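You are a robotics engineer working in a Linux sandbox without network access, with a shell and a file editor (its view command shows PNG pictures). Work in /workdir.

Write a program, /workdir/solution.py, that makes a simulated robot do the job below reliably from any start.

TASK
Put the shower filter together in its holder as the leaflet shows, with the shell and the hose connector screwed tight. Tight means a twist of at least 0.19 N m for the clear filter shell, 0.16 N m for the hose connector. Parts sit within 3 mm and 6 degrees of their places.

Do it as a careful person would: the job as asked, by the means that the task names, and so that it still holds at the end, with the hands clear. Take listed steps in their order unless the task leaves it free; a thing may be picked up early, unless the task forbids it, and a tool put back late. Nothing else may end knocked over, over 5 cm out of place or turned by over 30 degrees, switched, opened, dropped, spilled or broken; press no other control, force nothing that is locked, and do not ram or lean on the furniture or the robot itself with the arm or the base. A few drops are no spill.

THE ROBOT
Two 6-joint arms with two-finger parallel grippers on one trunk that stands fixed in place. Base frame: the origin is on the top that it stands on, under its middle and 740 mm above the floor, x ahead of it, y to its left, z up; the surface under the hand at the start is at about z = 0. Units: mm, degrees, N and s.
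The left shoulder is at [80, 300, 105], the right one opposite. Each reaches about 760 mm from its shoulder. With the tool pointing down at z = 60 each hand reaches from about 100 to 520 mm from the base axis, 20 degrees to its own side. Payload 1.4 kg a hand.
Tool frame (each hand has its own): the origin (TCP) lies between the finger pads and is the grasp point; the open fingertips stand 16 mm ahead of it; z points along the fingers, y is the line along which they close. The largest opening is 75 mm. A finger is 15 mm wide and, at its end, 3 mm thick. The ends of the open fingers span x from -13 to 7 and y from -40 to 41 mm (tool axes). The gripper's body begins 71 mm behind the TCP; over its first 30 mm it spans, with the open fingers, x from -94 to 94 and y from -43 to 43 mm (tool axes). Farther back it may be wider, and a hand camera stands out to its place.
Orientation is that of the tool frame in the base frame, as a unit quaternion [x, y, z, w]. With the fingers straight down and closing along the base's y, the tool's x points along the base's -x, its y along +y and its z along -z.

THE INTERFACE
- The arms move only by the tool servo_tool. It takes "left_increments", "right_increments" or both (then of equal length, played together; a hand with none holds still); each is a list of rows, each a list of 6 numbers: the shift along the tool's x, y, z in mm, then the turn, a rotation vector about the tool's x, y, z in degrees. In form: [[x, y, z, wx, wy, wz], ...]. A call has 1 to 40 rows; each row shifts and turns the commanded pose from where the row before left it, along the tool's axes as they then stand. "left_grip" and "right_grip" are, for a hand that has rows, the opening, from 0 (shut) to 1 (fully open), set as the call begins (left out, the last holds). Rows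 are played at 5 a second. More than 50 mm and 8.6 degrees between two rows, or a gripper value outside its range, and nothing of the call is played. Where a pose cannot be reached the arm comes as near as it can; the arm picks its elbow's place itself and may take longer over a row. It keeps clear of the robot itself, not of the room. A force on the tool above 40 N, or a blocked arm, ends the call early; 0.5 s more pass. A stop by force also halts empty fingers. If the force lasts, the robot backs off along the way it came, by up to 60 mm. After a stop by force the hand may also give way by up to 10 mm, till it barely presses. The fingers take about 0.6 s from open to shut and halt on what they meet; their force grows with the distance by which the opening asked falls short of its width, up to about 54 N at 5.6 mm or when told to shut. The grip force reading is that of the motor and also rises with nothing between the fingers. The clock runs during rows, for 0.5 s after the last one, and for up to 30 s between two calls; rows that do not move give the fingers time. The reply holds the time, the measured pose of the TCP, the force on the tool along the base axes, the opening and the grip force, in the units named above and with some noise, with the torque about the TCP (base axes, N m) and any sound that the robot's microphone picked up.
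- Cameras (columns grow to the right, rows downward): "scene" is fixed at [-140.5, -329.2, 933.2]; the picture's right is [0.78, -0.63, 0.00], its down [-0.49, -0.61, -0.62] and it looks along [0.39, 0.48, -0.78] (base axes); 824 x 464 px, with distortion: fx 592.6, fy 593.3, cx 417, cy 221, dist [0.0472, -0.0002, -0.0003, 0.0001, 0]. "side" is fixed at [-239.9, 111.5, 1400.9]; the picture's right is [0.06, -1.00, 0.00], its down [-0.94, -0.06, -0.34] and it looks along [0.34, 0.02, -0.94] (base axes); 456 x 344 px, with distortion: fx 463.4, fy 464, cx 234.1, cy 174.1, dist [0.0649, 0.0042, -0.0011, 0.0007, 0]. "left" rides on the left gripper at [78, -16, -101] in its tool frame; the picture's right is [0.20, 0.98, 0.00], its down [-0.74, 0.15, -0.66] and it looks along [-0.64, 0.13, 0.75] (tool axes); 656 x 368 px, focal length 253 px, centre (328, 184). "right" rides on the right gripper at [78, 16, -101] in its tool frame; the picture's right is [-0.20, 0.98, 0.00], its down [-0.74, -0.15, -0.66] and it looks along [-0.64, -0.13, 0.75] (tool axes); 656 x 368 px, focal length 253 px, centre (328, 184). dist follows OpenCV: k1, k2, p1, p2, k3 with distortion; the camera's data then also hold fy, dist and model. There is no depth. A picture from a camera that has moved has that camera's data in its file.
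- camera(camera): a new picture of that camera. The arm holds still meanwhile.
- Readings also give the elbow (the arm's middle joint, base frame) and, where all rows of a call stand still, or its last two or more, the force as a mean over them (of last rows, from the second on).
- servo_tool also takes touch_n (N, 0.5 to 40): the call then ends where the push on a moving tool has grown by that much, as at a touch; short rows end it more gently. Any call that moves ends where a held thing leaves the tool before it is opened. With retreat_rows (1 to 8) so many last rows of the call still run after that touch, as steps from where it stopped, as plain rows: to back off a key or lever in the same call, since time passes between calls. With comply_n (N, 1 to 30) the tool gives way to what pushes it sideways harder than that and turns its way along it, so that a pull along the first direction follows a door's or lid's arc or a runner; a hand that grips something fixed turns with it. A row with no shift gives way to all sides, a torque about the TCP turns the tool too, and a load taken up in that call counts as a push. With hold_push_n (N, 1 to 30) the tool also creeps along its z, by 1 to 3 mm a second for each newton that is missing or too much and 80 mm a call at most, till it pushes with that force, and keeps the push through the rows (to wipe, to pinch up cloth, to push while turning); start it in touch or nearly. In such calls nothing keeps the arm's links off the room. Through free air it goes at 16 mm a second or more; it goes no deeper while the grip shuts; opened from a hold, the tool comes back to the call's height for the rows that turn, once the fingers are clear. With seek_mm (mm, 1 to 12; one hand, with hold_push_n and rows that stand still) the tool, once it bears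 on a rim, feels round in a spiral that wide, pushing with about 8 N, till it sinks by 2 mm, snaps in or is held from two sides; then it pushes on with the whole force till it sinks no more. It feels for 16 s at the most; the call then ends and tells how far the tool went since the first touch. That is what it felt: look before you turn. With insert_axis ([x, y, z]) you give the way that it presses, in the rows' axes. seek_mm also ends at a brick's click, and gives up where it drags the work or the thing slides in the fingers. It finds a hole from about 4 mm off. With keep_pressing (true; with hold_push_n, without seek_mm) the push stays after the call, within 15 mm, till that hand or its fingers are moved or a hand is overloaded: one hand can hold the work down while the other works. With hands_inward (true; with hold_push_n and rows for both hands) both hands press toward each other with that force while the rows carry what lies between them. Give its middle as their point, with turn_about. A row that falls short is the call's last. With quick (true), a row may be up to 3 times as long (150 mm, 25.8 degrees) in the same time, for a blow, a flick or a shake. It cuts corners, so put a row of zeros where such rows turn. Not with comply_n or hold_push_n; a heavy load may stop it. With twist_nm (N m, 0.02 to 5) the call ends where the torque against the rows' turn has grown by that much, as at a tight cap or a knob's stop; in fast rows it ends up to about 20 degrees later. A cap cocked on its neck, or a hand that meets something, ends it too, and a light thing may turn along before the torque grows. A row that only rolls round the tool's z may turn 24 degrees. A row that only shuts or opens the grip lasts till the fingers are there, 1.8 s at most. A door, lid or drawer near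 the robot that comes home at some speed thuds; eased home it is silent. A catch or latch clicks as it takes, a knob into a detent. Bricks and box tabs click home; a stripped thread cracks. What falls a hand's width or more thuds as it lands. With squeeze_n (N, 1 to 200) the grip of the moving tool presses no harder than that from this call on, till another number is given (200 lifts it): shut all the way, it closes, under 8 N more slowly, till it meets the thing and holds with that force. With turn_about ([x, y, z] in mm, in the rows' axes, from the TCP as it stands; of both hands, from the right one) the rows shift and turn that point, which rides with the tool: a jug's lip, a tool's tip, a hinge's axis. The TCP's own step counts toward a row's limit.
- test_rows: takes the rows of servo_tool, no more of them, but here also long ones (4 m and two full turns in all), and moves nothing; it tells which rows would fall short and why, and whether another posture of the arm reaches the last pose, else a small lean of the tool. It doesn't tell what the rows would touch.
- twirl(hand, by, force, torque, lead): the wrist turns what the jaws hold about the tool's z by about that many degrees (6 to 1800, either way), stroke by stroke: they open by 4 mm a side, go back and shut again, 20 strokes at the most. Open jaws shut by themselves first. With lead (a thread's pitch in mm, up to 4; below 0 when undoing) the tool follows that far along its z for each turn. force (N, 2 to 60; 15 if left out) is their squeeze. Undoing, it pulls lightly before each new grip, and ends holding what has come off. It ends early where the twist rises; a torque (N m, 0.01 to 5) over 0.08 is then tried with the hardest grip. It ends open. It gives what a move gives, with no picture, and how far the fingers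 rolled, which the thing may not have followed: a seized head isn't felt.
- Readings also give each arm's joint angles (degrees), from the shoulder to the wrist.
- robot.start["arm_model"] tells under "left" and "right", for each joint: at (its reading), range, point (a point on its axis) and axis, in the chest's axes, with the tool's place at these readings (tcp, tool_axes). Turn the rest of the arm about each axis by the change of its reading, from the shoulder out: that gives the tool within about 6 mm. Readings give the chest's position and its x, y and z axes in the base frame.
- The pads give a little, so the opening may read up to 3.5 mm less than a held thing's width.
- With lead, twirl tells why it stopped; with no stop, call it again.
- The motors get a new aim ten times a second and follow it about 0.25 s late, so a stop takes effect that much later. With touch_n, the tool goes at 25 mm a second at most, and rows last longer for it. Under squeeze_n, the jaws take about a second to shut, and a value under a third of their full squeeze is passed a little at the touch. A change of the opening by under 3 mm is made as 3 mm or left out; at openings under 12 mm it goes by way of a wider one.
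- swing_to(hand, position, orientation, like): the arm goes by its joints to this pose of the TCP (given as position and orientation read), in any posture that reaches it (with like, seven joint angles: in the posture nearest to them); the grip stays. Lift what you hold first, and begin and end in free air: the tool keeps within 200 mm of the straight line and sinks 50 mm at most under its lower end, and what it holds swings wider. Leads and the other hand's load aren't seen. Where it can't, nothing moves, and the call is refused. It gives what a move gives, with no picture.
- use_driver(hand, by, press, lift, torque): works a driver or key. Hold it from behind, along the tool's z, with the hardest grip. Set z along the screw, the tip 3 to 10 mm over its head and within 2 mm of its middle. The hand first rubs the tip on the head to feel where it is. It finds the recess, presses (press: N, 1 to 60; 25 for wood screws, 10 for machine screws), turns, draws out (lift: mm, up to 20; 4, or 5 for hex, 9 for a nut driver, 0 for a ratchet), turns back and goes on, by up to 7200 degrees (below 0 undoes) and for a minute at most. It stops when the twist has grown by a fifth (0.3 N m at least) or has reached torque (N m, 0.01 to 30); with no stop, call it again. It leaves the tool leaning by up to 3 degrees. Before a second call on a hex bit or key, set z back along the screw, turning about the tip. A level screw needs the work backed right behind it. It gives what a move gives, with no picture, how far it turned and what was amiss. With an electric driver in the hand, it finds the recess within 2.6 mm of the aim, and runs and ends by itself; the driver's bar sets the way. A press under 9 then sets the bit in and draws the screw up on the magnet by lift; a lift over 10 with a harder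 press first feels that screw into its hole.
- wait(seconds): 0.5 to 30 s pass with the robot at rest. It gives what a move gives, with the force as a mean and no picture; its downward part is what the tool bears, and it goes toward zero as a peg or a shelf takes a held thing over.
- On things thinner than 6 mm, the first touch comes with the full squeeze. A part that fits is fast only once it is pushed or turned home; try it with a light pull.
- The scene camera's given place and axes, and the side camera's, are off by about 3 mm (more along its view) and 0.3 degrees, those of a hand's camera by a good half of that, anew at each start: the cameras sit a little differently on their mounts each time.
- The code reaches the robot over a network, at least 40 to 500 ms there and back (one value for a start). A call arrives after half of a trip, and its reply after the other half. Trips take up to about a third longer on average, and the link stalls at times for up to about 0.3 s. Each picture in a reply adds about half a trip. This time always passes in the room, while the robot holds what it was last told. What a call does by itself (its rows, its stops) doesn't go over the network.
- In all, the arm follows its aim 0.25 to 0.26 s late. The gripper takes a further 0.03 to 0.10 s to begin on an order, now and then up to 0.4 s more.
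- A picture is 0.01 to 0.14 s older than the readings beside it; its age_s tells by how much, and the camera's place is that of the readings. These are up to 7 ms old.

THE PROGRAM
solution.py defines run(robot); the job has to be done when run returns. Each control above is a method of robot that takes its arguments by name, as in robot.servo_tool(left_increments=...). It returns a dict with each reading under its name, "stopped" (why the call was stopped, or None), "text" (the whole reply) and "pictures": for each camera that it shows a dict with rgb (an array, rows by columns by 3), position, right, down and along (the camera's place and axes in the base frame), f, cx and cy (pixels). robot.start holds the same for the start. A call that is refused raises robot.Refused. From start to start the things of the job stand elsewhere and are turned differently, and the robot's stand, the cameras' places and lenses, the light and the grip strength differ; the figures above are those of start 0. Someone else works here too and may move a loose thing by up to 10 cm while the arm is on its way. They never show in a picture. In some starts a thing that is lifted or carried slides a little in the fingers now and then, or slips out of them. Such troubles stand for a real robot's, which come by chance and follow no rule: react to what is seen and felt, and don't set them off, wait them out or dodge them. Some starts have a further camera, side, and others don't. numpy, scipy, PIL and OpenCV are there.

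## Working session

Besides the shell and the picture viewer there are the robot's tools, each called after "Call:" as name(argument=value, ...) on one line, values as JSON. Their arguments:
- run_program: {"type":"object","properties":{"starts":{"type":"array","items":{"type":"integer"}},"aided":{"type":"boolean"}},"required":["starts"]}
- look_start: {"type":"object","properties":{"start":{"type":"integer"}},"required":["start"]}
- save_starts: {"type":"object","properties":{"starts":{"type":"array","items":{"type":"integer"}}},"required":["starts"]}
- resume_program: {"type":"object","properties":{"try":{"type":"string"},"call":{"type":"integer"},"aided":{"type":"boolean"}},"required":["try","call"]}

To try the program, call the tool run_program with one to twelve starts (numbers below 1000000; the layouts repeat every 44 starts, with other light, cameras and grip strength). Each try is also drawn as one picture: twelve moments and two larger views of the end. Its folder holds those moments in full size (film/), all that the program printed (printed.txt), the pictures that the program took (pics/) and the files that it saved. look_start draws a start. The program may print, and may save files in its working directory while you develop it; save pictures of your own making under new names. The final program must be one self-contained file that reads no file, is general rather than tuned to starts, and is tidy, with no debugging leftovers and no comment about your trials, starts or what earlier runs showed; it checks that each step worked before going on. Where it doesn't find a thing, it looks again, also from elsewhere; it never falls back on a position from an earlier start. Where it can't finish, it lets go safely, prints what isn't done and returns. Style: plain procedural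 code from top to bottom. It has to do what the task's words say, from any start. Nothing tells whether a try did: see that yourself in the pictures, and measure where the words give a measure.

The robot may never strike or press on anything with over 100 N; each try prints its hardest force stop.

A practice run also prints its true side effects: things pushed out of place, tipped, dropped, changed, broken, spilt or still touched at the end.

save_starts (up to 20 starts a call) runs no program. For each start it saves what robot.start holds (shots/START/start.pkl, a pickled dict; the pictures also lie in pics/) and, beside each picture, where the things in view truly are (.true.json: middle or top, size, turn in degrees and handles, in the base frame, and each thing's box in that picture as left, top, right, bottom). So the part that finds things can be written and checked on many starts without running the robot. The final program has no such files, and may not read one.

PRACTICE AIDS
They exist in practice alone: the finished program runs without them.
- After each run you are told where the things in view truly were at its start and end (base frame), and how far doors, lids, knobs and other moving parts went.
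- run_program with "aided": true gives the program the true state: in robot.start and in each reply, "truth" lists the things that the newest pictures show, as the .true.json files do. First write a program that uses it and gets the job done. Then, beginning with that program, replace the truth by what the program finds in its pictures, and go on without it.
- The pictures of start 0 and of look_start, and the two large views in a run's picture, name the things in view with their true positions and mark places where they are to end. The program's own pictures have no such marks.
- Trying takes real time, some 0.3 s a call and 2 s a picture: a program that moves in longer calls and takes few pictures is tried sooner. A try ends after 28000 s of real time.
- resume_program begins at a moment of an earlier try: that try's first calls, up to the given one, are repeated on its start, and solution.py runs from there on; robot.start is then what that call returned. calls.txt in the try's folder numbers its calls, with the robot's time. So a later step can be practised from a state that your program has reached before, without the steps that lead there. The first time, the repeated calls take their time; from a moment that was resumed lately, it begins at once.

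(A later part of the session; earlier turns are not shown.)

```bash
cd /workdir && cat lib/d_vision.py
```

```text
# ---------------------------------------------------------------- fitting outlines to pictures

FINGER_CORNERS = np.array([(x, y, z) for z, front, back, thick in ((16, 7, -13, 3), (-19, 10, -24, 8), (-60, 11, -70, 25),
                                                                  (-70, 11, -88, 26))
                           for x in (front, back) for y in (0, thick)], float)


def picture_pose(picture):
    axes = np.array([picture["right"], picture["down"], picture["along"]]).T
    return frame(picture["position"], Rotation.from_matrix(axes).as_matrix())


def make_view(picture, camera):
    """A picture made ready for fitting: no distortion, its gradients, and which pixels the fingers leave free."""
    rgb = np.ascontiguousarray(picture["rgb"], np.uint8)
    lens = np.array([[picture["f"], 0, picture["cx"] - 0.5], [0, picture.get("fy", picture["f"]), picture["cy"] - 0.5],
                     [0, 0, 1]])
    free = np.ones(rgb.shape[:2], np.uint8)
    if picture.get("dist") is not None:
        rgb, free = (cv2.undistort(image, lens, np.asarray(picture["dist"], float)) for image in (rgb, free))
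    colours = cv2.cvtColor(rgb, cv2.COLOR_RGB2YCrCb).astype(np.float32)
    soft = cv2.GaussianBlur(np.dstack([110 * np.log(colours[..., 0] + 40), 1.5 * colours[..., 1:]]), (0, 0), 0.7)
    view = SimpleNamespace(camera=camera, rgb=rgb, lens=lens, free=free, pose=job.shift @ picture_pose(picture), slack=10.0,
                           gx=cv2.Sobel(soft, -1, 1, 0, scale=0.125), gy=cv2.Sobel(soft, -1, 0, 1, scale=0.125))
    if camera in SIDE:
        arm = job.arms[camera]
        view.q, view.heading = joints_for(camera, picture_pose(picture) @ inv(arm.mount), 1.0), arm.heading
        view.slack = 9.0 if len(arm.sightings) > 1 else 40.0
        fingers = np.zeros_like(free)
        fingers[283:] = 1
        for sign in (1, -1):
            corners = (FINGER_CORNERS + [0, arm.opening / 2, 0]) * [1, sign, 1]
            uv = pixels(view, apply(inv(arm.mount @ nudge(arm.errors[3])), corners)).round().astype(np.int32)
            for first in (0, 4, 8):
                cv2.fillConvexPoly(fingers, cv2.convexHull(uv[first:first + 8]), 1)
        view.free = 1 - cv2.dilate(fingers, np.ones((9, 9), np.uint8))
        view.pose = camera_pose(camera, view.q, view.heading)
    return view


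def look(camera):
    return make_view(job.robot.camera(camera=camera)["pictures"][camera], camera)


def camera_pose(hand, q, heading, errors=None):
    """Where a hand's camera truly is at the joint angles read."""
    arm = job.arms[hand]
    errors = arm.errors if errors is None else errors
    return tool_pose(hand, q + joint_error(hand, q, heading, errors)) @ arm.mount @ nudge(errors[3])


def pixels(view, points):
    """Pixels of points given in the camera's axes."""
    return points[..., :2] / np.maximum(points[..., 2:], 1.0) * np.diag(view.lens)[:2] + view.lens[:2, 2]


def usable(view, points):
    """Which points (in the camera's axes) fall on free pixels."""
    uv = pixels(view, points).round().astype(int)
    height, width = view.free.shape
    inside = (points[..., 2] > 20) & (uv > 2).all(-1) & (uv < [width - 3, height - 3]).all(-1)
    return inside & (view.free[uv[..., 1].clip(0, height - 1), uv[..., 0].clip(0, width - 1)] > 0)


def hidden(points, eye, solids, grown):
    """Which points lie behind upright cylinders, grown by so much, as seen from the eye."""
    d = eye - points
    a = np.maximum((d[:, :2] ** 2).sum(1), 1e-9)
    b = (points[:, :2] * d[:, :2]).sum(1) / a
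    c = (points[:, :2] ** 2).sum(1)
    dz = np.where(np.abs(d[:, 2]) < 1e-6, 1e-6, d[:, 2])
    hit = np.zeros(len(points), bool)
    for r, z0, z1 in solids:
        half = np.sqrt(np.maximum(b * b - (c - (r + grown) ** 2) / a, 0))
        t0, t1 = (z0 - grown - points[:, 2]) / dz, (z1 + grown - points[:, 2]) / dz
        enter = np.maximum(np.maximum(-b - half, np.minimum(t0, t1)), 0)
        hit |= enter < np.minimum(np.minimum(half - b, np.maximum(t0, t1)), 1)
    return hit


def outline(name, eye):
    """Points on a thing's edges as seen from the eye: rows of place, tangent, outward direction and tone."""
    rows = []

    def line(a, b, out, count, tone):
        places = a + np.outer((np.arange(count) + 0.5) / count, b - a)
        rows.append(np.c_[places, np.tile(np.r_[(b - a) / norm(b - a), out, tone], (count, 1))])

    def ring(middle, r, count, tone):
        axes = turn(2, np.arange(count) * 360 / count)
        rows.append(np.c_[middle + r * axes[..., 0], axes[..., 1], axes[..., 0], np.full(count, tone)])

    for z, r, count, tone in SHAPES[name].rings:
        ring(z * UP, r, count, tone)
    for r, z0, z1, count, tone in SHAPES[name].walls:
        spread = np.arccos(min(r / max(np.hypot(*eye[:2]), 1e-6), 1.0))
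        for out in turn(2, np.degrees(np.arctan2(eye[1], eye[0]) + np.array([spread, -spread])))[..., 0]:
            line(r * out + z0 * UP, r * out + z1 * UP, out, count, tone)
    if name == "holder":
        for side, axes in enumerate(turn(2, [0, 90, 180, 270])):
            out, half = axes[:, 0], PLATE[side % 2]
            along, top = axes[:, 1] * (PLATE[1 - side % 2] - 4), out * (half - 0.3) + (PLATE[2] - 0.3) * UP
            ring(np.sign(out + axes[:, 1]).round() * [38, 53, 0] + 12 * UP, 4.1, 10, 1)
            if out @ eye > half:
                line(out * half - along, out * half + along, out, 16, -1)
            else:
                line(top - along, top + along, out, 32, -1)
            if out @ eye > half + 0.3 * eye[2]:
                line(top - along, top + along, out, 16, 1)
    rows = np.vstack(rows)
    return rows[~hidden(rows[:, :3], eye, SHAPES[name].solids, -0.25)]


def traced(view, name, pose, others):
    """The visible edge points of a thing at a pose: places on it, pixels, normals in the picture and tones."""
    seen = inv(view.pose) @ pose
    rows = outline(name, inv(seen)[:3, 3])
    keep = usable(view, apply(seen, rows[:, :3]))
    for other, where in others.items():
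        if other != name and other in SHAPES:
            to_other = inv(where)
            keep &= ~hidden(apply(to_other @ pose, rows[:, :3]), (to_other @ view.pose)[:3, 3], SHAPES[other].solids, 0.7)
    rows = rows[keep]
    uv, ahead, outside = (pixels(view, apply(seen, rows[:, :3] + 0.2 * step)) for step in (0, rows[:, 3:6], rows[:, 6:9]))
    normals = (ahead - uv)[:, ::-1] * [-1, 1] / np.maximum(norm(ahead - uv, axis=1, keepdims=True), 1e-9)
    normals *= np.where(((outside - uv) * normals).sum(1, keepdims=True) < 0, -1, 1)
    return rows[:, :3], uv, normals, rows[:, 9]


def nearest_edges(view, uv, normals, tones, reach):
    """For each point, how far along its normal the fitting edge lies, and how clear that edge is (0 to 1)."""
    offsets = np.arange(-np.ceil(reach * 2) - 1, np.ceil(reach * 2) + 2) * 0.5
    tangents = normals[:, ::-1] * [1, -1]
    gx = gy = 0
    for side in (-1.0, 0.0, 1.0):
        at = (uv[:, None] + offsets[:, None] * normals[:, None] + side * tangents[:, None]).astype(np.float32)
        gx = gx + cv2.remap(view.gx, at, None, cv2.INTER_CUBIC) / 3
        gy = gy + cv2.remap(view.gy, at, None, cv2.INTER_CUBIC) / 3
    across, along = (gx * v[:, None, :1] + gy * v[:, None, 1:] for v in (normals, tangents))
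    across[..., 0] *= across[..., 0] * tones[:, None] <= 0
    strength = np.sqrt(np.maximum((across ** 2).sum(-1) - 1.5 * (along ** 2).sum(-1), 0))
    mid = strength[:, 1:-1]
    merit = ((mid >= strength[:, :-2]) & (mid > strength[:, 2:])) * mid / (mid + 6.0)
    merit *= np.exp(-0.5 * (offsets[1:-1] / (0.7 * reach)) ** 2)
    k = merit.argmax(1) + 1
    a, b, c = (strength[np.arange(len(uv)), k + d] for d in (-1, 0, 1))
    shift = offsets[k] + 0.25 * np.clip((a - c) / np.minimum(a - 2 * b + c, -1e-6), -1, 1)
    return shift, (merit.max(1) > 0) * b / (b + 6.0)


def edge_maps(view):
    """For twelve directions, how clear an edge lies at or next to each pixel."""
    if not hasattr(view, "maps"):
        xx, xy, yy = ((a * b).sum(-1) for a, b in ((view.gx, view.gx), (view.gx, view.gy), (view.gy, view.gy)))
        view.maps = []
        for angle in np.arange(12) * np.pi / 6:
            edge = np.sqrt(np.maximum((xx - yy) * np.cos(angle) + 2 * xy * np.sin(angle) - 0.6 * (xx + yy), 0) / 0.4)
            edge = cv2.dilate((edge / (edge + 8)).astype(np.float32), np.ones((3, 3), np.uint8))
            view.maps.append(np.where(view.free, cv2.GaussianBlur(edge, (0, 0), 1.0), np.float32(0.15)))
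    return view.maps


def search(view, name, poses, reach, others, keep=4):
    """Slides the outlines of these poses over the picture and gives the best matches, swung about the camera."""
    maps = np.pad(edge_maps(view), ((0, 0), (reach, reach), (reach, reach)), constant_values=0.15)
    found = []
    for pose in poses:
        _, uv, normals, _ = traced(view, name, pose, others)
        if len(uv) < 15:
            continue
        ways = np.round(np.arctan2(normals[:, 1], normals[:, 0]) / np.pi * 12).astype(int) % 12
        total = sum(maps[way, v:v + 2 * reach + 1, u:u + 2 * reach + 1] for (u, v), way in zip(uv.round().astype(int), ways))
        for _ in range(2):
            _, score, _, at = cv2.minMaxLoc(total)
            cv2.circle(total, at, 3, 0, -1)
            a, b = (inv(view.lens) @ np.append(uv.mean(0) + shift, 1) for shift in (0, np.array(at) - reach))
            swing = nudge(np.r_[0, 0, 0, np.degrees(np.cross(a, b) / norm(a) / norm(b))])
            found.append((score / len(uv), view.pose @ swing @ inv(view.pose) @ pose))
    return [pose for _, pose in sorted(found, key=lambda f: -f[0])[:keep]]


def refine(view, name, pose, expected, spread, others, reaches=(4, 3, 2, 2, 1.5, 1.5)):
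    """Fits a thing's pose to the edges. It is held near the expected pose by the spread (mm, degrees; its own axes)."""
    fit = SimpleNamespace(pose=pose, support=0.0, points=0, information=np.zeros((6, 6)))
    prior = np.diag(np.asarray(spread, float) ** -2)
    for reach in reaches:
        places, uv, normals, tones = traced(view, name, fit.pose, others)
        if len(uv) < 15:
            fit.support = 0.0
            break
        shift, weight = nearest_edges(view, uv, normals, tones, reach)
        weight = weight / (1 + (shift / (0.4 * reach)) ** 2) ** 2
        moved = pixels(view, apply(inv(view.pose) @ fit.pose @ nudge(0.01 * np.eye(6)), places))
        slopes = ((moved - uv) * normals).sum(-1) / 0.01
        fit.information, fit.support, fit.points = (slopes * weight) @ slopes.T, weight.mean(), len(uv)
        pull = (slopes * weight) @ shift - prior @ nudge_of(inv(expected) @ fit.pose)
        fit.pose = fit.pose @ nudge(np.linalg.solve(fit.information + prior, pull))
    return fit


def in_view():
    """All things with their poses, those in the hands included."""
    return dict(job.things, **{arm.load[0]: true_tool(hand) @ arm.load[1] for hand, arm in job.arms.items() if arm.load})


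def locate(view, name, expected, spread, reach, trials=None, others=None):
    """The best fit of a thing within so many pixels of its expected pose or of the trial poses."""
    others = in_view() if others is None else others
    starts = [expected] + search(view, name, [expected] if trials is None else trials, reach, others)
    return max((refine(view, name, start, expected, spread, others) for start in starts), key=lambda fit: fit.support)


# ---------------------------------------------------------------- learning the arms' errors from the holder

def calibrate():
    """Fits both arms' errors and the holder's place to all sightings of the holder."""
    def unpack(x):
        errors = USUAL_ERRORS + ERROR_SPREAD * x[3:].reshape(2, 4, 6)
        return job.holder_guess @ frame([*(job.holder_doubt * x[:2]), 0], turn(2, 15 * x[2])), dict(zip(SIDE, errors))

    def misfit(x):
        holder, errors = unpack(x)
        parts = [x]
        for hand, (q, heading, seen, weight) in sightings.items():
            slip = nudge_of(inv(camera_pose(hand, q, heading, errors[hand]) @ seen) @ holder)
            slip = (weight @ slip[..., None])[..., 0]
            parts.append((slip / (1 + (slip ** 2).sum(1, keepdims=True) / 12) ** 0.35).ravel())
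        return np.concatenate(parts)

    sightings = {hand: [np.array(column) for column in zip(*arm.sightings)]
                 for hand, arm in job.arms.items() if arm.sightings}
    job.unknowns = least_squares(misfit, job.unknowns, method="lm", xtol=1e-4, ftol=1e-4).x
    job.things["holder"], errors = unpack(job.unknowns)
    for hand, arm in job.arms.items():
        arm.errors = errors[hand]


def hunt_holder(view, doubt):
    """Fits the holder, turned by up to so many degrees, in a picture whose camera may be some degrees off."""
    holder, spread = job.things["holder"], [30, 30, 30, 6, 6, doubt]
    ray = (inv(view.pose) @ holder)[:3, 3]
    trials = [view.pose @ frame(ray * scale) @ inv(view.pose) @ holder @ spin(angle)
              for scale in (-0.06, 0, 0.06) for angle in range(-doubt, doubt + 1, 6)]
    fit = locate(view, "holder", holder, spread, 60, trials)
    steps = np.vstack([size * np.diag([0, 0, 8, 4, 4, 5])[2:] for size in (1, -1, 2, -2)])
    for _ in range(5):
        best = max((refine(view, "holder", fit.pose @ rise(30.0) @ nudge(step) @ rise(-30.0), holder, spread, in_view())
                    for step in steps), key=lambda fit: fit.support)
        if best.support < fit.support + 0.005:
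            break
        fit = best
    return fit


def sight_holder(view):
    """Measures the holder in a hand's picture and improves the calibration with it. Returns whether it was made out."""
    arm, first = job.arms[view.camera], not any(arm.sightings for arm in job.arms.values())
    fit = locate(view, "holder", job.things["holder"], [6, 6, 6, 1.5, 1.5, 1.5], 12)
    if len(arm.sightings) < 2 or fit.support < 0.3 and fit.points > 150:
        fit = max(fit, hunt_holder(view, 90 if first else 18), key=lambda fit: fit.support)
    if fit.support < 0.27 or fit.points < 60:
        return False
    if first:
        job.holder_guess = frame(job.holder_guess[:3, 3], turn(2, heading_of(fit.pose)))
    noise = inv(fit.information + 1e-4 * np.eye(6)) + np.diag([0.35, 0.35, 0.5, 0.15, 0.15, 0.12]) ** 2
    arm.sightings.append((view.q, view.heading, inv(view.pose) @ fit.pose, np.linalg.cholesky(inv(noise)).T))
    calibrate()
    view.pose = camera_pose(view.camera, view.q, view.heading)
    return True


def viewpoint(hand, target, distance, roll=None, gap=30.0):
    """Joint angles from which a hand's camera sees the target past the open fingers, as steeply as may be."""
    arm = job.arms[hand]
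    swing = np.degrees(np.arctan2(*(target - foot(hand))[1::-1]))
    rolls = np.arange(-90, 91, 30) if roll is None else roll + np.array([-15, 0, 15])
    pitch, lean, rolls, far, low = (g.ravel() for g in np.meshgrid(np.arange(-50, 21, 10), np.arange(-30, 31, 15), rolls,
                                                                   [1.0, 1.2, 1.45], [-0.42, -0.2]))
    axes = turn(2, swing) @ turn(1, pitch) @ turn(0, lean) @ turn(2, rolls) @ DOWNWARD
    ray = np.stack([0 * low, low, 1 + 0 * low], 1) @ arm.mount[:3, :3].T
    ray = (axes @ (ray / norm(ray, axis=1, keepdims=True))[..., None])[..., 0]
    q = joints_for(hand, frame(target - distance * far[:, None] * ray - axes @ arm.mount[:3, 3], axes))
    cost = 60 * np.abs(np.arccos(-ray[:, 2]) - 0.5) + 60 * (far - 1) + 0.1 * np.abs(q[:, 4])
    cost += 0.1 * np.abs(q[:, 5] - (arm.q[5] if roll is None else roll))
    order = [i for i in np.argsort(cost) if joint_room(hand, q[i]) > 6][:200]
    for i in order:
        if clearance(hand, q[i], FULL_OPENING, arm.load, planned=True) > gap:
            return q[i]
    return None


def learn_arm(hand):
    """Shows a hand the holder from several sides."""
    arm = job.arms[hand]
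    park(other_hand(hand))
    for roll, distance in ((0, 260), (-75, 210), (0, 190), (75, 210), (35, 240), (-35, 240)):
        q = viewpoint(hand, job.things["holder"][:3, 3] + 30 * UP, distance, roll, 55.0)
        if q is not None and len(arm.sightings) < 4:
            travel(hand, q)
            sight_holder(look(hand))
    return len(arm.sightings) >= 2
```

```bash
cd /workdir && cat lib/e_find.py
```

```text
# ---------------------------------------------------------------- finding things anywhere on the table

REACHABLE = np.array([[-40.0, -620.0], [640.0, 620.0]])
FOOT_PLATE = np.array([(x, y, z) for x in (22, 102) for y in (194, 406) for z in (0, 8)], float)
LEAFLET_CORNERS = LEAFLET * [(x, y, z) for x, z in ((-1, 0), (0.39, 1), (1, 0)) for y in (-1, 1)]
CIRCLE = turn(2, np.arange(0, 360, 15))[..., 0]
PLAINEST_FIRST = ["strainer", "sleeve", "core", "shell", "connector"]


def hulls(name):
    """A thing's convex pieces, each as points."""
    if name == "leaflet":
        return [LEAFLET_CORNERS]
    pieces = [np.vstack([r * CIRCLE + z * UP for z in (z0, z1)]) for r, z0, z1 in SHAPES[name].solids]
    if name == "holder":
        pieces.append(PLATE * [(x, y, z) for x in (-1, 1) for y in (-1, 1) for z in (0, 1)])
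    return pieces


def paint(view, mask, pieces, pose, corner=(0, 0)):
    """Fills the outlines of convex pieces at a pose into a mask whose corner lies at that pixel."""
    for piece in pieces:
        seen = apply(inv(view.pose) @ pose, piece)
        if (seen[:, 2] > 20).sum() > 2:
            uv = (pixels(view, seen[seen[:, 2] > 20]) - corner).clip(-3000, 3000)
            cv2.fillConvexPoly(mask, cv2.convexHull((8 * uv).round().astype(np.int32)), 1, shift=3)
    return mask


def robot_mask(view):
    """The pixels that show the robot itself."""
    mask = 1 - view.free
    balls = [MAST_BALLS]
    for hand in SIDE:
        paint(view, mask, [FOOT_PLATE * [1, SIDE[hand], 1]], np.eye(4))
        balls.append(stand_balls(hand, true_joints(hand)))
        middles, radii = arm_balls(hand, true_joints(hand), job.arms[hand].opening, job.arms[hand].load)
        balls.append(np.c_[middles, radii][-8 if hand == view.camera else 0:])
    for *middle, r in np.vstack(balls):
        ray = middle - view.pose[:3, 3]
        across = np.linalg.svd(ray[None])[2][1:]
        if norm(ray) > r + 40:
            paint(view, mask, [middle + (r + 14) * CIRCLE[:, :2] @ across], np.eye(4))
    return mask


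def on_table(view, uv, height):
    """Where the rays of pixels reach that height."""
    rays = np.concatenate([uv, np.ones_like(uv[..., :1])], -1) @ (view.pose[:3, :3] @ inv(view.lens)).T
    return view.pose[:3, 3] + rays * (height - view.pose[2, 3]) / np.minimum(rays[..., 2:], -1e-3)


def in_reach(places, more=0):
    """Which places lie on the bench and within reach, or so much farther."""
    low, high = np.maximum(REACHABLE[0] - [0, more], bench()[0]), np.minimum(REACHABLE[1] + more, bench()[1])
    return ((places[..., :2] > low) & (places[..., :2] < high)).all(-1)


def ramp(value, zero, one):
    return np.clip((value - zero) / (one - zero), 0, 1).astype(np.float32)


def sort_colours(view):
    """Adds to a view how much each pixel looks like the table and like each thing."""
    rgb = cv2.GaussianBlur(view.rgb.astype(np.float32), (0, 0), 0.6) + 8
    light, blue = np.log(rgb.mean(-1)), np.log(rgb[..., 2] / rgb[..., 0])
    places = on_table(view, np.dstack(np.meshgrid(np.arange(light.shape[1]), np.arange(light.shape[0]))), 0.0)
    view.robot, view.beyond = robot_mask(view), ~in_reach(places, 60)
    table = ~view.beyond & (view.robot == 0) & (blue > 0.08)
    table &= blue > 0.75 * np.median(np.append(blue[table], 0.4))

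    def usual(values):
        overall = np.median(np.append(values[table], 0.4))
        return (cv2.blur(values * table, (101, 101)) + 0.02 * overall) / (cv2.blur(1.0 * table, (101, 101)) + 0.02)

    glare = ramp(np.exp(usual(light)), 135, 195)
    light, blue = light - usual(light), (blue - usual(blue)) / (1 - 0.3 * glare)
    rough = view.rough = np.sqrt(np.abs(cv2.blur(light ** 2, (5, 5)) - cv2.blur(light, (5, 5)) ** 2))
    view.table = ramp(blue, -0.19, -0.09) * ramp(light, -1.2, -0.8) * ramp(light, 0.55, 0.35)
    other, black = 1 - view.table, ramp(light, -0.95, -1.35)
    orange = cv2.dilate(ramp(blue, -0.65, -0.95) * ramp(light, -1.2, -0.7), np.ones((5, 5)))
    plain = other * (1 - orange)
    busy = cv2.GaussianBlur(np.minimum(rough, 0.3), (0, 0), 2.2 * view.lens[0, 0] / max(view.pose[2, 3], 120))
    view.like = {"leaflet": other * (0.5 + 0.5 * ramp(light, -0.3, 0.1)),
                 "holder": plain * np.maximum(ramp(light, 0.0, -0.3), 0.6 * ramp(rough, 0.1, 0.25)),
                 "strainer": other * (0.3 + 0.7 * orange) * (1 - black),
                 "core": np.maximum(black, other * ramp(light, -0.6, -0.9)),
                 "sleeve": plain * np.maximum(ramp(blue, -0.27, -0.39) * ramp(light + 0.3 * glare, -0.6, 0.0), 0.35),
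                 "shell": np.maximum(other, ramp(blue, -0.05, -0.12)) * (1 - orange) * (1 - black)
                 * (0.7 + 0.3 * ramp(blue, -0.46, -0.36) * ramp(light, -0.7, -0.3)),
                 "connector": np.maximum(0.4 * plain * (1 - 0.6 * black), ramp(busy, 0.06, 0.17)) * (1 - orange)}
    view.table *= view.free


def evidence(view, name):
    """For each pixel, what speaks for its lying inside a thing's outline, and just outside it."""
    if not hasattr(view, "like"):
        sort_colours(view)
    taken = np.zeros_like(view.free)
    for other, pose in job.things.items():
        if other != name:
            paint(view, taken, [1.06 * LEAFLET_CORNERS] if other == "leaflet" else hulls(other), pose)
    open_ = (cv2.dilate(taken, np.ones((5, 5), np.uint8)) | view.robot | view.beyond) == 0
    like = view.like[name]
    return np.dstack([open_ * (1.4 * like - 0.4) * (1 - view.table * (like < 0.5)) - view.table * (like < 0.5),
                      -0.8 * open_ * (like + 1 - view.table) / 2]).astype(np.float32)


def match(view, gains, name, pose, slack):
    """How well a picture bears out a thing within so many mm of a pose (1 at best), and where it fits best."""
    pieces = hulls(name)
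    points = np.vstack(pieces)
    middle = (points.min(0) + points.max(0)) / 2
    size, middle = norm(points - middle, axis=1).max(), apply(pose, middle[None])[0]
    ray = apply(inv(view.pose), middle[None])[0]
    if ray[2] < 0.5 * size + 20:
        return 0.0, pose
    cell = size / (36 if name == "leaflet" else 18)
    half, play = int(1.15 * size / cell) + 5, int(slack / cell) + 1
    swing = Rotation.align_vectors([ray], [UP])[0].as_matrix()
    aimed = SimpleNamespace(pose=view.pose @ frame(axes=swing),
                            lens=np.array([[norm(ray) / cell, 0, half + play], [0, norm(ray) / cell, half + play], [0, 0, 1]]))
    patch = cv2.warpPerspective(gains, aimed.lens @ swing.T @ inv(view.lens), (2 * (half + play) + 1,) * 2)
    inside = paint(aimed, np.zeros((2 * half + 1,) * 2, np.uint8), pieces, pose, (play, play))
    rim = cv2.dilate(inside, np.ones((9, 9), np.uint8)) - cv2.dilate(inside, np.ones((3, 3), np.uint8))
    if name == "shell" and upright(pose):  # From above, its clear wall hardly shows: its cap has to tell.
        inside = inside + 5 * paint(aimed, np.zeros_like(inside), pieces[1:], pose, (play, play))
    template = np.dstack([inside / inside.sum(), rim / max(rim.sum(), 1)]).astype(np.float32)
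    shifts = np.hypot(*np.mgrid[-play:play + 1, -play:play + 1]) / play
    _, score, _, at = cv2.minMaxLoc(cv2.matchTemplate(patch, template, cv2.TM_CCORR) - 0.02 * shifts ** 2)
    shift = on_table(aimed, np.array(at) + half, middle[2]) - middle
    return score, frame(shift * [1, 1, 0] * (norm(shift) < 5 * (slack + cell))) @ pose


def spots(view, gains, name):
    """The places on the table where a picture has the most of a thing's look."""
    if name == "leaflet":
        return [np.array([x, y, 0.0]) for x in (460, 560, 660) for y in range(-400, 401, 100)]
    part = SHAPES[name]
    width = 0.5 * part.radius * view.lens[0, 0] / max(1.25 * view.pose[2, 3], 150)
    heat, found = cv2.GaussianBlur(np.maximum(gains[..., 0], 0) ** 2, (0, 0), max(width, 1.5)), []
    for _ in range(8):
        _, top, _, at = cv2.minMaxLoc(heat)
        cv2.circle(heat, at, int(4 * width) + 2, 0, -1)
        if top > 0.08:
            found.append(on_table(view, np.array(at), min(part.height / 2, 30)) * [1, 1, 0])
    return found


def grounded(name, pose):
    """The pose raised or lowered so that the part just touches the table."""
    return rise(-apply(pose, np.vstack(hulls(name)))[:, 2].min()) @ pose


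def resting(name, lying):
    """A thing's poses on the table with its middle over the origin."""
    if name not in PARTS:
        return spin(np.arange(-32, 33, 8) if name == "leaflet" else np.arange(-90, 90, 10))
    pose = frame(axes=turn(1, lying * (123 if name == "strainer" else 90))) @ rise(-SHAPES[name].height / 2)
    return spin(np.arange(0, 360, 15) if lying else [0]) @ grounded(name, pose)


def middle_of(name, pose):
    return pose[:3, 3] + pose[:3, 2] * (SHAPES[name].height / 2 if name in SHAPES else 0)


def about_middle(name, pose, angle):
    """The pose turned about the upright line through the thing's middle."""
    middle = frame(middle_of(name, pose))
    return middle @ spin(angle) @ inv(middle) @ pose


def upright(pose):
    return pose[2, 2] > 0.9


def detect(name, views):
    """The pose of a thing that the pictures bear out best, and how well."""
    gains = [evidence(view, name) for view in views]
    rests = np.concatenate([resting(name, lying) for lying in (False, True)[:1 + (name in PARTS)]])
    trials = []
    for view, gain in zip(views, gains):
        for spot in spots(view, gain, name):
            slack = 60 if name == "leaflet" else 0.4 * SHAPES[name].height + 8
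            score, pose = max((match(view, gain, name, frame(spot) @ rest, slack) for rest in rests), key=lambda m: m[0])
            passed = any(norm(pose[:2, 3] - place[:2]) < 90 for other, place in job.passed if other == name)
            if score > 0.1 and in_reach(pose[:3, 3], 90 if name == "leaflet" else 0) and not passed:
                trials.append((score, view, gain, pose))
    best, most = None, 0.0
    for _, view, gain, pose in sorted(trials, key=lambda t: -t[0])[:8]:
        for step in (3.0, 1.5):
            turned = [about_middle(name, pose, step * k) for k in (0, -1, 1)]
            pose = max((match(view, gain, name, p, 12) for p in turned), key=lambda m: m[0])[1]
        matches = [match(other, other_gain, name, pose, max(other.slack, view.slack)) for other, other_gain in zip(views, gains)]
        scores = np.array([score for score, _ in matches])
        if scores.sum() > most:
            weights = np.maximum(scores, 0) ** 3 / np.array([other.slack for other in views]) ** 2
            best, most = frame(np.average([p[:3, 3] for _, p in matches], 0, weights), pose[:3, :3]), scores.sum()
    return best, most


def fit_on_table(view, name, pose):
    """Fits the edges of a loose part near a pose."""
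    spread = [8, 8, 2.5, 0.5, 0.5, 0.01] if upright(pose) else [2.5, 8, 8, 8, 0.5, 0.01]
    trials = [about_middle(name, pose, angle) for angle in ((0,) if upright(pose) else (-5, 0, 5))]
    return locate(view, name, pose, spread, 8, trials)


def fit_leaning(view, name, pose):
    """Fits the edges of a loose part that may lean on something or rest on the holder's plate."""
    middle = frame(middle_of(name, pose))
    leans = [spin(way) @ frame(axes=turn(0, lean)) @ spin(-way) for way in range(0, 360, 45) for lean in (12, 28)]
    trials = [grounded(name, middle @ lean @ inv(middle) @ pose) for lean in leans] + [rise(PLATE[2]) @ pose]
    return locate(view, name, pose, [20, 20, 20, 20, 20, 0.01], 22, trials)


def see_part(view, name, slack):
    """Measures a loose part within so many mm of where it is thought to be. Returns how well it is borne out."""
    score, pose = match(view, evidence(view, name), name, job.things[name], slack)
    fit = max((fit_on_table(view, name, start) for start in (pose, job.things[name])), key=lambda fit: fit.support)
    print("   see_part", name, round(score, 2), round(fit.support, 2))
    merit = max(score + fit.support, 2.2 * fit.support if fit.points > 50 else -1)
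    if merit > 0.5:
        job.things[name] = fit.pose if fit.support > 0.12 else pose
    return merit


def glitter(view, pose):
    """How much glitters where the shell at this pose has its metal band and its threaded stub."""
    rings = [(r * CIRCLE + z * UP) for r, z in ((28.5, 86.5), (6.0, 93.0), (6.0, 98.0))]
    shares = []
    for points in (rings[0], np.vstack(rings[1:])):
        seen = apply(inv(view.pose) @ pose, points)
        u, v = pixels(view, seen[usable(view, seen)]).round().astype(int).T
        shares.append(ramp(view.rough[v, u], 0.06, 0.2).sum() / max(len(u), 8))
    return np.mean(shares)


def recognise(view, name):
    """Seeks a part in the whole of a close picture, standing, lying or leaning. Returns whether it is there."""
    gains, (pose, score) = evidence(view, name), detect(name, [view])
    guesses = [job.things[name]]
    if score > 0.2:
        place = frame(middle_of(name, pose) * [1, 1, 0])
        lying = max((match(view, gains, name, place @ rest, 15) for rest in resting(name, True)), key=lambda m: m[0])[1]
        guesses += [place @ resting(name, False)[0], lying, about_middle(name, lying, 180)]
    ranked = []
    for guess in guesses:
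        fit = fit_on_table(view, name, match(view, gains, name, guess, 25)[1])
        leaning = fit_leaning(view, name, fit.pose)
        change = nudge_of(inv(fit.pose) @ leaning.pose)
        raised = leaning.pose[2, 3] - grounded(name, leaning.pose)[2, 3]
        if leaning.support > 1.25 * fit.support and -5 < raised < 16 and (norm(change[3:]) > 7 or raised > 6):
            fit = SimpleNamespace(pose=leaning.pose, support=leaning.support / 1.15)
        merit = match(view, gains, name, fit.pose, 2)[0] + 1.5 * fit.support
        ranked.append((merit + (0.6 * glitter(view, fit.pose) if name == "shell" else 0.05 * upright(guess)), fit.pose))
        print("   guess", np.round([ranked[-1][0], merit, fit.support], 2), middle_of(name, fit.pose).round(), fit.pose[:3, 2].round(1))
    merit, pose = max(ranked, key=lambda r: r[0])
    there = merit > 0.85 * job.demands[name]
    if there:
        job.things[name] = pose
    return there


def inspect(name, hand):
    """Has a close look at a part, and at its neighbours. Returns whether it is there."""
    for _ in range(3):
        middle = middle_of(name, job.things[name])
        q = viewpoint(hand, middle, 170)
        if q is None:
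            hand = other_hand(hand)
            continue
        park(other_hand(hand))
        travel(hand, q, FULL_OPENING)
        view = look(hand)
        for other in PARTS:
            if other in job.things and other != name and other not in job.seated and upright(job.things[other]):
                see_part(view, other, 16)
        if not recognise(view, name):
            break
        if norm(middle_of(name, job.things[name]) - middle) < 35:
            return True
    del job.things[name]
    return False


def fixed_views():
    """The pictures of the fixed cameras, with both arms out of the way."""
    for hand in SIDE:
        park(hand)
    return [look(camera) for camera in job.cameras]


def survey_views(marks, hands=SIDE):
    """Yields pictures of the whole table from the raised hands, first those that show the most of these points."""
    def shown(hand, q):
        seen = apply(inv(camera_pose(hand, q, 0)), marks)
        return (usable(job.arms[hand].open_view, seen) / norm(seen, axis=1)).sum()

    stations = [(hand, RAISED + [swing * SIDE[hand], 0, 0, 0, -38 * way * SIDE[hand], 90 * way * SIDE[hand]])
                for hand in hands for swing, way in ((-75, 1), (-35, 1), (10, 1), (55, -1), (-100, -1), (-55, -1), (-10, -1))]
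    for hand, q in sorted(stations, key=lambda station: -shown(*station)):
        if clearance(hand, q, FULL_OPENING, planned=True) > 15:
            park(other_hand(hand))
            travel(hand, q, FULL_OPENING)
            yield look(hand)


def round_about(place):
    return place * [1, 1, 0] + np.vstack([60 * CIRCLE[::4], 150 * CIRCLE[::2]])


def nearer_hand(place):
    return "left" if place[1] > 0 else "right"


def find(name):
    """Seeks a part with the fixed cameras, then with those of the hands, and has a close look at each likely spot.

    After a search in vain, the next one is content with a poorer likeness and passes over no place.
    """
    near = job.last_seen.get(name, job.things["holder"][:3, 3])
    for views in chain([fixed_views()], ([view] for view in survey_views(round_about(near)))):
        pose, score = detect(name, views)
        if score > 0.25 * job.demands[name]:
            job.things[name] = pose
            if inspect(name, nearer_hand(pose[:3, 3])):
                return
    job.demands[name], job.passed = max(job.demands[name] - 0.15, 0.7), []
    raise Trouble("the %s is nowhere to be seen" % name)


def note_things(views, names):
    """Enters what the pictures show of these things."""
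    for name in names:
        pose, score = detect(name, views)
        if score > (0.5 if name == "holder" else 0.3 if name == "leaflet" else 0.4):
            job.things[name] = pose
            if name == "holder":
                job.holder_guess, job.holder_doubt = pose, 0.6 * min(view.slack for view in views)


def meet_holder():
    """Lets both arms learn from the holder. Returns whether one did; if not, what was seen is not to be trusted."""
    first = nearer_hand(job.things["holder"][:3, 3])
    job.hands = [hand for hand in (first, other_hand(first)) if learn_arm(hand)]
    if not job.hands:
        job.things = {}
        for arm in job.arms.values():
            arm.sightings = []
    return bool(job.hands)


def survey():
    """Finds the things roughly, learns from the holder where the hands truly are, and then looks at them all again."""
    fixed = [make_view(job.robot.start["pictures"][camera], camera) for camera in job.cameras]
    for view in fixed:
        sort_colours(view)
    for hand in SIDE:
        follow(hand, joint_line(hand, [true_joints(hand), LIFTED, parked(hand)]))
    fixed += fixed_views()
    from_hands = accumulate([view] for view in survey_views(round_about(np.array([400.0, 0.0, 0.0]))))
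    for count, views in enumerate(chain([fixed], from_hands)):
        note_things(views, [name for name in ["leaflet", "holder"] + PLAINEST_FIRST if name not in job.things])
        if "holder" in job.things and ("leaflet" in job.things or count > 3) and meet_holder():
            break
    else:
        raise Trouble("the holder is nowhere to be seen")
    if job.holder_doubt < 10:
        job.shift = frame(job.things["holder"][:3, 3] - job.holder_guess[:3, 3])
        for view in fixed:
            view.pose = job.shift @ view.pose
    marks = round_about(job.things["holder"][:3, 3])
    if "leaflet" in job.things:
        marks = np.vstack([marks, apply(job.things["leaflet"], np.tile(LEAFLET_CORNERS, (3, 1)))])
    views = fixed + [view for hand in job.hands for view in islice(survey_views(marks, [hand]), 1)]
    job.things = {name: pose for name, pose in job.things.items() if name not in PARTS}
    note_things(views, ["leaflet"] + PLAINEST_FIRST)
    for name in sorted(set(PARTS) & set(job.things), key=lambda name: -job.things[name][1, 3]):
        inspect(name, nearer_hand(job.things[name][:3, 3]))
```

```bash
cd /workdir && sed -n 1,330p lib/f_job.py
```

```text
# ---------------------------------------------------------------- planning a grip

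TILTS = np.array([15, 20, 10, 25, 30, 0, 40, 45, 50, 55, 60, 70, 80, 90, 105, 120, 135, -10, -20, -30, -40, -50, -60, -75,
                  -90, -110, -130])
AROUND = np.arange(0, 360, 10)
STANDOFF = 50.0
EMPTY = 6.0


def grip_on(name, tilt):
    """The tool's pose on a part, leaning by so many degrees from the part's axis."""
    depth = PAD_MIDDLE + 3 * abs(np.sin(np.radians(tilt))) * UP
    return frame(SHAPES[name].hold * UP, turn(1, -tilt) @ DOWNWARD) @ frame(-depth)


def open_for(name):
    return min(SHAPES[name].width + 18, FULL_OPENING)


def awkwardness(hand, poses, opening, close):
    """The cost of each run of tool poses (runs by poses): near joint stops, near things, or twisted."""
    q = joints_for(hand, poses)
    room = joint_room(hand, q).min(1)
    cost = np.full(len(poses), np.inf)
    fit = (room > 2.5) & (poses[..., 2, 2].max(1) < 0.3)
    if fit.any():
        gap = clearance(hand, q[fit], opening, close=close, planned=True).min(1)
        cost[fit] = (1.5 * np.maximum(10 - room[fit], 0) + 0.5 * np.maximum(16 - gap, 0) ** 2 + np.where(gap < 4.5, np.inf, 0)
                     + 0.4 * np.maximum(q[fit, -1, 1] - 35, 0) + 0.08 * np.abs(q[fit, -1, 4]) + 0.04 * np.abs(q[fit, -1, 5]))
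    return cost


def on_holder(pose):
    return norm(pose[:2, 3] - job.things["holder"][:2, 3]) < 25 and pose[2, 3] > 35


def best_grasp(hand, name, rests, grip, close=()):
    """The cheapest tool pose with this grip on a part at any of these resting poses, and its cost."""
    poses = (rests[:, None] @ spin(AROUND) @ grip).reshape(-1, 4, 4)
    poses = poses[np.abs(poses[:, 2, 1]) < 0.3]
    runs = np.stack([poses @ frame([0, 0, -STANDOFF]), rise(20.0) @ poses, poses], 1)
    close = [name, "table", *close] + (["holder"] + job.seated if on_holder(rests[0]) else [])
    costs = awkwardness(hand, runs, open_for(name), close) + 150 * np.abs(poses[:, 2, 1])
    return poses[costs.argmin()], costs.min()


def best_seating(hand, name, grip):
    """The cheapest tool pose with this grip on a part at its seat, and its cost. A screwed part needs room to turn."""
    part = SHAPES[name]
    poses = job.things["holder"] @ rise(part.seat) @ spin(AROUND) @ grip
    runs = rise(np.linspace(part.gates[0][0] - part.seat + 18, 0, 3)) @ poses[:, None]
    if name in SCREWED:
        turned = [np.roll(rise(part.thread) @ poses, steps, 0) for steps in (2, 4, 6, 8)]
        runs = np.concatenate([np.stack(turned, 1), runs], 1)
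    costs = awkwardness(hand, runs, open_for(name), ["holder"] + job.seated)
    return poses[costs.argmin()], costs.min()


def seating_cost(hand, name, tilt):
    """What speaks against seating a part with this grip, in which it may come to sit some degrees askew."""
    part = SHAPES[name]
    leaning = 0.4 * abs(tilt - 15) + (25 if tilt < 0 else 0) + 4 * max(abs(tilt) - 25, 0)
    pose, cost = best_seating(hand, name, grip_on(name, tilt))
    askew = np.array([rise(lift) @ pose @ inv(grip_on(name, tilt)) @ grip_on(name, tilt + off)
                      for off in (-6, 6) for lift in (0.0, part.gates[0][0] - part.seat + 18)])
    cramped = joint_room(hand, joints_for(hand, askew)).min() < 2.5
    return cost + leaning + 15 * cramped + np.fmax(joints_for(hand, pose)[1] - 35, 0)


def free_spots(name):
    """Free places on the table from which a hand can well take a standing part to its seat, with their costs."""
    places = np.array([(x, y, 0.0) for x in range(150, 451, 50) for y in range(-450, 451, 50)])
    room = np.min([distance_to(other, pose, places + 10 * UP) - (40 if other == "holder" else 0)
                   for other, pose in job.things.items() if other != name], 0)
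    room = np.minimum(room, np.minimum(places[:, :2] - bench()[0], bench()[1] - places[:, :2]).min(1) - 60)
    costs = np.full(len(places), np.inf)
    for hand in job.hands:
        seating, tilt = min((seating_cost(hand, name, tilt), tilt) for tilt in TILTS[:7])
        for i in np.flatnonzero((room > 70) & (np.abs(norm(places - foot(hand), axis=1) - 350) < 90)):
            costs[i] = min(costs[i], seating + best_grasp(hand, name, frame(places[i:i + 1]), grip_on(name, tilt))[1])
    costs += 0.5 * np.maximum(140 - room, 0) + 0.02 * norm(places - job.things["holder"][:3, 3], axis=1)
    return [(places[i], costs[i]) for i in np.argsort(costs) if np.isfinite(costs[i])]


def best_parking(hand, name, grip, spots):
    """Where a part in this grip is best put down: standing, leaning so that it rights itself, or else lying."""
    best, least = None, np.inf
    ways = [(resting(name, False), 0)]
    ways += [(spin(AROUND[::3]) @ grounded(name, frame(axes=turn(1, lean))), 20 + lean) for lean in SHAPES[name].leans]
    ways += [(spin([angle, -angle]) @ resting(name, True)[0], 120 + 0.3 * angle) for angle in (10, 45, 90)]
    spots = [spot for spot in spots if 230 < norm(spot[0] - foot(hand)) < 500][:10]
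    for rests, penalty in ways:
        for place, cost in spots:
            if cost + penalty < least:
                facing = frame(place) @ spin(np.degrees(np.arctan2(*(foot(hand) - place)[1::-1])))
                pose, more = best_grasp(hand, name, facing @ rests, grip)
                if cost + penalty + more < least:
                    best, least = pose, cost + penalty + more
    return best, least


def plan_grip(name, direct=True, close=()):
    """How best to take a part: straight to its seat, or first to a spot on the table from where that is easier."""
    rests = job.things[name][None]
    if name in ("core", "sleeve") and not upright(rests[0]):
        rests = np.stack([rests[0], rests[0] @ frame(SHAPES[name].height * UP, DOWNWARD)])
    grasps = [(hand, tilt, *best_grasp(hand, name, rests, grip_on(name, tilt), close))
              for hand in job.hands for tilt in TILTS]
    grasps = [(hand, tilt, pose, cost + sum(10 + 30 * (abs(tilt - then) < 12) for used, then in job.tried[name] if used == hand))
              for hand, tilt, pose, cost in grasps if np.isfinite(cost)]
    grasps.sort(key=lambda grasp: grasp[3])
    plan = SimpleNamespace(cost=np.inf)
    for hand, tilt, pose, cost in grasps:
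        if direct and cost < plan.cost and (cost := cost + seating_cost(hand, name, tilt)) < plan.cost:
            plan = SimpleNamespace(cost=cost, hand=hand, tilt=tilt, pose=pose, direct=True)
    if plan.cost > 60:
        spots = free_spots(name)
        for hand, tilt, pose, cost in grasps:
            cost += 25 + 0.1 * abs(tilt - 15)
            if cost < plan.cost and (cost := cost + best_parking(hand, name, grip_on(name, tilt), spots)[1]) < plan.cost:
                plan = SimpleNamespace(cost=cost, hand=hand, tilt=tilt, pose=pose, direct=False)
    return plan


# ---------------------------------------------------------------- taking a part and putting it down

def load_pose(hand):
    return true_tool(hand) @ job.arms[hand].load[1]


def still_holds(hand):
    """Whether the shut fingers have their load yet. A lost one is to be sought near the hand."""
    arm = job.arms[hand]
    if arm.opening < EMPTY:
        job.last_seen[arm.load[0]], arm.load = load_pose(hand)[:3, 3], None
    return arm.load is not None


def see_load(view):
    """Measures how the part sits in the fingers, where it may have slid or turned."""
    arm = job.arms[view.camera]
    name, held = arm.load
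    if not still_holds(view.camera):
        raise Trouble("the %s has slipped out of the fingers" % name)
    tool = view.pose @ inv(arm.mount @ nudge(arm.errors[3]))
    fits = []
    for angles, slides, spread in (((-10, 0, 10), [0], [3, 1.5, 2, 0.7, 3, 0.01]),
                                   (range(-30, 31, 10), range(-10, 41, 5), [8, 1.5, 25, 0.7, 15, 0.01])):
        trials = [tool @ frame(PAD_MIDDLE, turn(1, angle)) @ frame(-PAD_MIDDLE) @ held @ rise(-slide)
                  for angle in angles for slide in slides]
        fits.append(locate(view, name, tool @ held, spread, 12, trials))
    fit = fits[int(fits[1].support > 1.08 * fits[0].support)]
    if fit.support < 0.1:
        raise Trouble("the %s cannot be made out in the fingers" % name)
    arm.load = name, inv(tool) @ fit.pose


def confirm(hand, name, slack):
    """Measures a loose part once more from where the hand is. Returns whether it is still in its place."""
    view, before = look(hand), job.things[name]
    merit = see_part(view, name, slack)
    there = merit > 0.5 or recognise(view, name) or merit > -0.1
    there = there and norm(middle_of(name, job.things[name]) - middle_of(name, before)) < 14
    if there and merit <= 0.5:
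        job.things[name] = before
    return there


def take(name, plan):
    """Picks a part up."""
    hand, part, arm = plan.hand, SHAPES[name], job.arms[plan.hand]
    job.things[name] = plan.pose @ inv(grip_on(name, plan.tilt))
    park(other_hand(hand))
    travel(hand, joints_for(hand, plan.pose @ frame([0, 0, -STANDOFF])), open_for(name), within=2.0)
    for back in (STANDOFF - 8, 0.0):
        if not on_holder(job.things[name]) and not confirm(hand, name, 20 if back else 6):
            job.tried[name].append((hand, plan.tilt))
            if not back:
                withdraw(hand)
            raise Trouble("the %s has moved" % name)
        pose = job.things[name] @ grip_on(name, plan.tilt)
        if back:
            glide(hand, pose @ frame([0, 0, -back]), within=2.0)
            glide(hand, pose, step=7.0)
    settle(hand, joints_for(hand, pose), 0.8)
    width = set_grip(hand, 0, part.squeeze, rows=7)
    if not part.width - 5 < width < part.width + 3:
        job.tried[name].append((hand, plan.tilt))
        set_grip(hand, open_for(name))
        withdraw(hand)
        raise Trouble("the fingers missed the " + name)
    held = inv(true_tool(hand)) @ job.things.pop(name)
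    held[1, 3] -= (held @ rise(part.hold))[1, 3]
    arm.load = name, held
    glide(hand, rise(20.0) @ true_tool(hand))
    see_load(look(hand))


def withdraw(hand):
    """Backs the open hand off what it stands round."""
    tool = true_tool(hand)
    ways = [tool @ frame([0, 0, -40]), tool @ frame([0, 0, -20]), rise(30.0) @ tool, rise(12.0) @ tool @ frame([0, 0, -12]),
            tool_pose(hand, lifted(hand, true_joints(hand), 45.0))]
    q = joints_for(hand, np.array(ways))
    merit = np.minimum(clearance(hand, q, job.arms[hand].opening), 8) + np.where(joint_room(hand, q) > 1, 0, -np.inf)
    if np.isfinite(merit.max()):
        glide(hand, ways[merit.argmax()])


def let_go(hand):
    name, pose = job.arms[hand].load[0], load_pose(hand)
    job.arms[hand].load = None
    job.things.setdefault(name, pose)
    set_grip(hand, SHAPES[name].width + (8 if name == "strainer" else 16), rows=5)
    withdraw(hand)


def put_down(hand):
    """Puts the load on a free spot of the table."""
    name = job.arms[hand].load[0]
    pose, cost = best_parking(hand, name, inv(job.arms[hand].load[1]), free_spots(name))
    if not np.isfinite(cost):
        raise Trouble("there is no free spot for the " + name)
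    rest = pose @ job.arms[hand].load[1]
    travel(hand, joints_for(hand, rise(20.0) @ pose))
    see_load(look(hand))
    pose = rest @ inv(job.arms[hand].load[1])
    glide(hand, rise(8.0) @ pose, step=5.0)
    dip(hand, rest[2, 3] - 7)
    job.things[name] = frame([*load_pose(hand)[:2, 3], rest[2, 3]], rest[:3, :3])
    let_go(hand)


# ---------------------------------------------------------------- seating a part

HOVER = 7.0


def tool_for(hand, place, lean=0.0):
    """The tool's pose that holds the load, turned as it is now, with its foot at this place: upright, or leaning outward."""
    facing = turn(2, true_joints(hand)[0])
    return frame(place, facing @ turn(1, lean) @ facing.T @ turn(2, heading_of(load_pose(hand)))) @ inv(job.arms[hand].load[1])


def seat_of(name):
    return job.things["holder"] @ rise(SHAPES[name].seat)


def see_seated(view, name, up=1.2):
    """The fit of a part that is to sit in the holder."""
    return locate(view, name, seat_of(name), [1.2, 1.2, up, 0.3, 0.3, 0.01], 6)


def line_up(hand, height, onto, within, offset):
    """Brings the load's foot just over the top of what it goes onto, so that a dip of the shoulder sets it there upright."""
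    arm, shift = job.arms[hand], np.zeros(3)
    for attempt in range(5):
        view = look(hand)
        sight_holder(view)
        see_load(view)
        top = job.things["holder"][:3, 3] + height * UP
        if onto != "holder":
            fit = see_seated(view, onto)
            if fit.support > 0.2 and fit.points > 20:
                shift = (apply(fit.pose, SHAPES[onto].height * UP[None])[0] - top) * [1, 1, 0]
            elif fit.support < 0.08 and fit.points > 35 and not attempt:
                raise Trouble("the %s is not in its place" % onto)
        sweep = slopes_at(hand, arm.load[1][:3, 3])[:, 1]
        place = top + shift + offset + HOVER * sweep / sweep[2]
        off = -aside(hand, arm.load[1][:3, 3], place)[0]
        pose = tool_for(hand, place + 2 * UP, (HOVER + 2) / sweep[2])
        leaning = norm(nudge_of(inv(true_tool(hand)) @ pose)[3:]) > 1.8
        print("   off", off.round(2), "tilt", np.degrees(load_pose(hand)[:2, 2]).round(1))
        if norm(off[:2]) < within and abs(off[2]) < 4 and not leaning:
            break
        if off[2] > 7 or leaning:
            glide(hand, pose, step=6.0)
        trim(hand, arm.load[1][:3, 3], place, 0.75 * within, 3.0)
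        print("   trimmed", -aside(hand, arm.load[1][:3, 3], place)[0].round(2))


def dip(hand, height):
    """Lowers or lifts the load's foot by the shoulder alone, which keeps it on its line. Returns the height reached."""
    fall = (height - load_pose(hand)[2, 3]) / slopes_at(hand, job.arms[hand].load[1][:3, 3])[2, 1]
    go(hand, true_joints(hand) + np.outer(np.linspace(0, fall, 7)[1:], np.eye(6)[1]), free=False)
    print("   dip", load_pose(hand)[:3, 3].round(1), height, job.reply.get(hand + "_mean force"))
    return load_pose(hand)[2, 3]


def lower(hand, height, step):
    """Lowers the load in steps along the holder's axis, till it is at that height or rests on something."""
    start, place = load_pose(hand)[:3, 3], job.things["holder"][:3, 3] + height * UP
    for goal in np.linspace(start, place, int(max(start[2] - height, 0) / step) + 2)[1:]:
        glide(hand, tool_for(hand, goal), step=4.0, free=False)
        print("   low", (load_pose(hand)[:3, 3] - goal).round(1), round(goal[2], 1), job.reply.get(hand + "_mean force"))
        if load_pose(hand)[2, 3] - goal[2] > 9:
            break


def pass_gate(hand, height, onto, within):
    """Sets the load into or over what stands at that height; where it catches, tries again a little to the side."""
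    name, part = job.arms[hand].load[0], SHAPES[job.arms[hand].load[0]]
    for offset in ((0, 0), (-1, 0), (0, 0), (-1, 1.3), (-1, -1.3), (1.3, 0), (-2.5, 0)):
        line_up(hand, height, onto, within, turn(2, true_joints(hand)[0])[:, :2] @ offset)
        reached = dip(hand, height - 8)
        if name in SCREWED and height == part.gates[-1][0]:
            if start_thread(hand):
                return
        elif height - part.seat < 8 or reached < height - 4 or dip(hand, height - 12) < height - 4:
            return
        dip(hand, height + HOVER + 2)
    raise Trouble("the %s does not go onto the %s" % (name, onto))


def seat(hand):
    """Brings the load to its place in the holder and lets go of it."""
    arm = job.arms[hand]
    name, part = arm.load[0], SHAPES[arm.load[0]]
    if not on_holder(load_pose(hand)):
        pose, cost = best_seating(hand, name, inv(arm.load[1]))
        if not np.isfinite(cost):
            raise Trouble("the hand cannot reach the holder with the " + name)
        above = joints_for(hand, rise(part.gates[0][0] - part.seat + np.array([42, 34, 26, 18])) @ pose)
        travel(hand, above[(joint_room(hand, above) > 2).argmax()])
    for number, (height, onto, within) in enumerate(part.gates):
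        if load_pose(hand)[2, 3] > height - 3:
            if number:
                lower(hand, height + HOVER + 3, 25.0)
            pass_gate(hand, height, onto, within)
    if name not in SCREWED:
```

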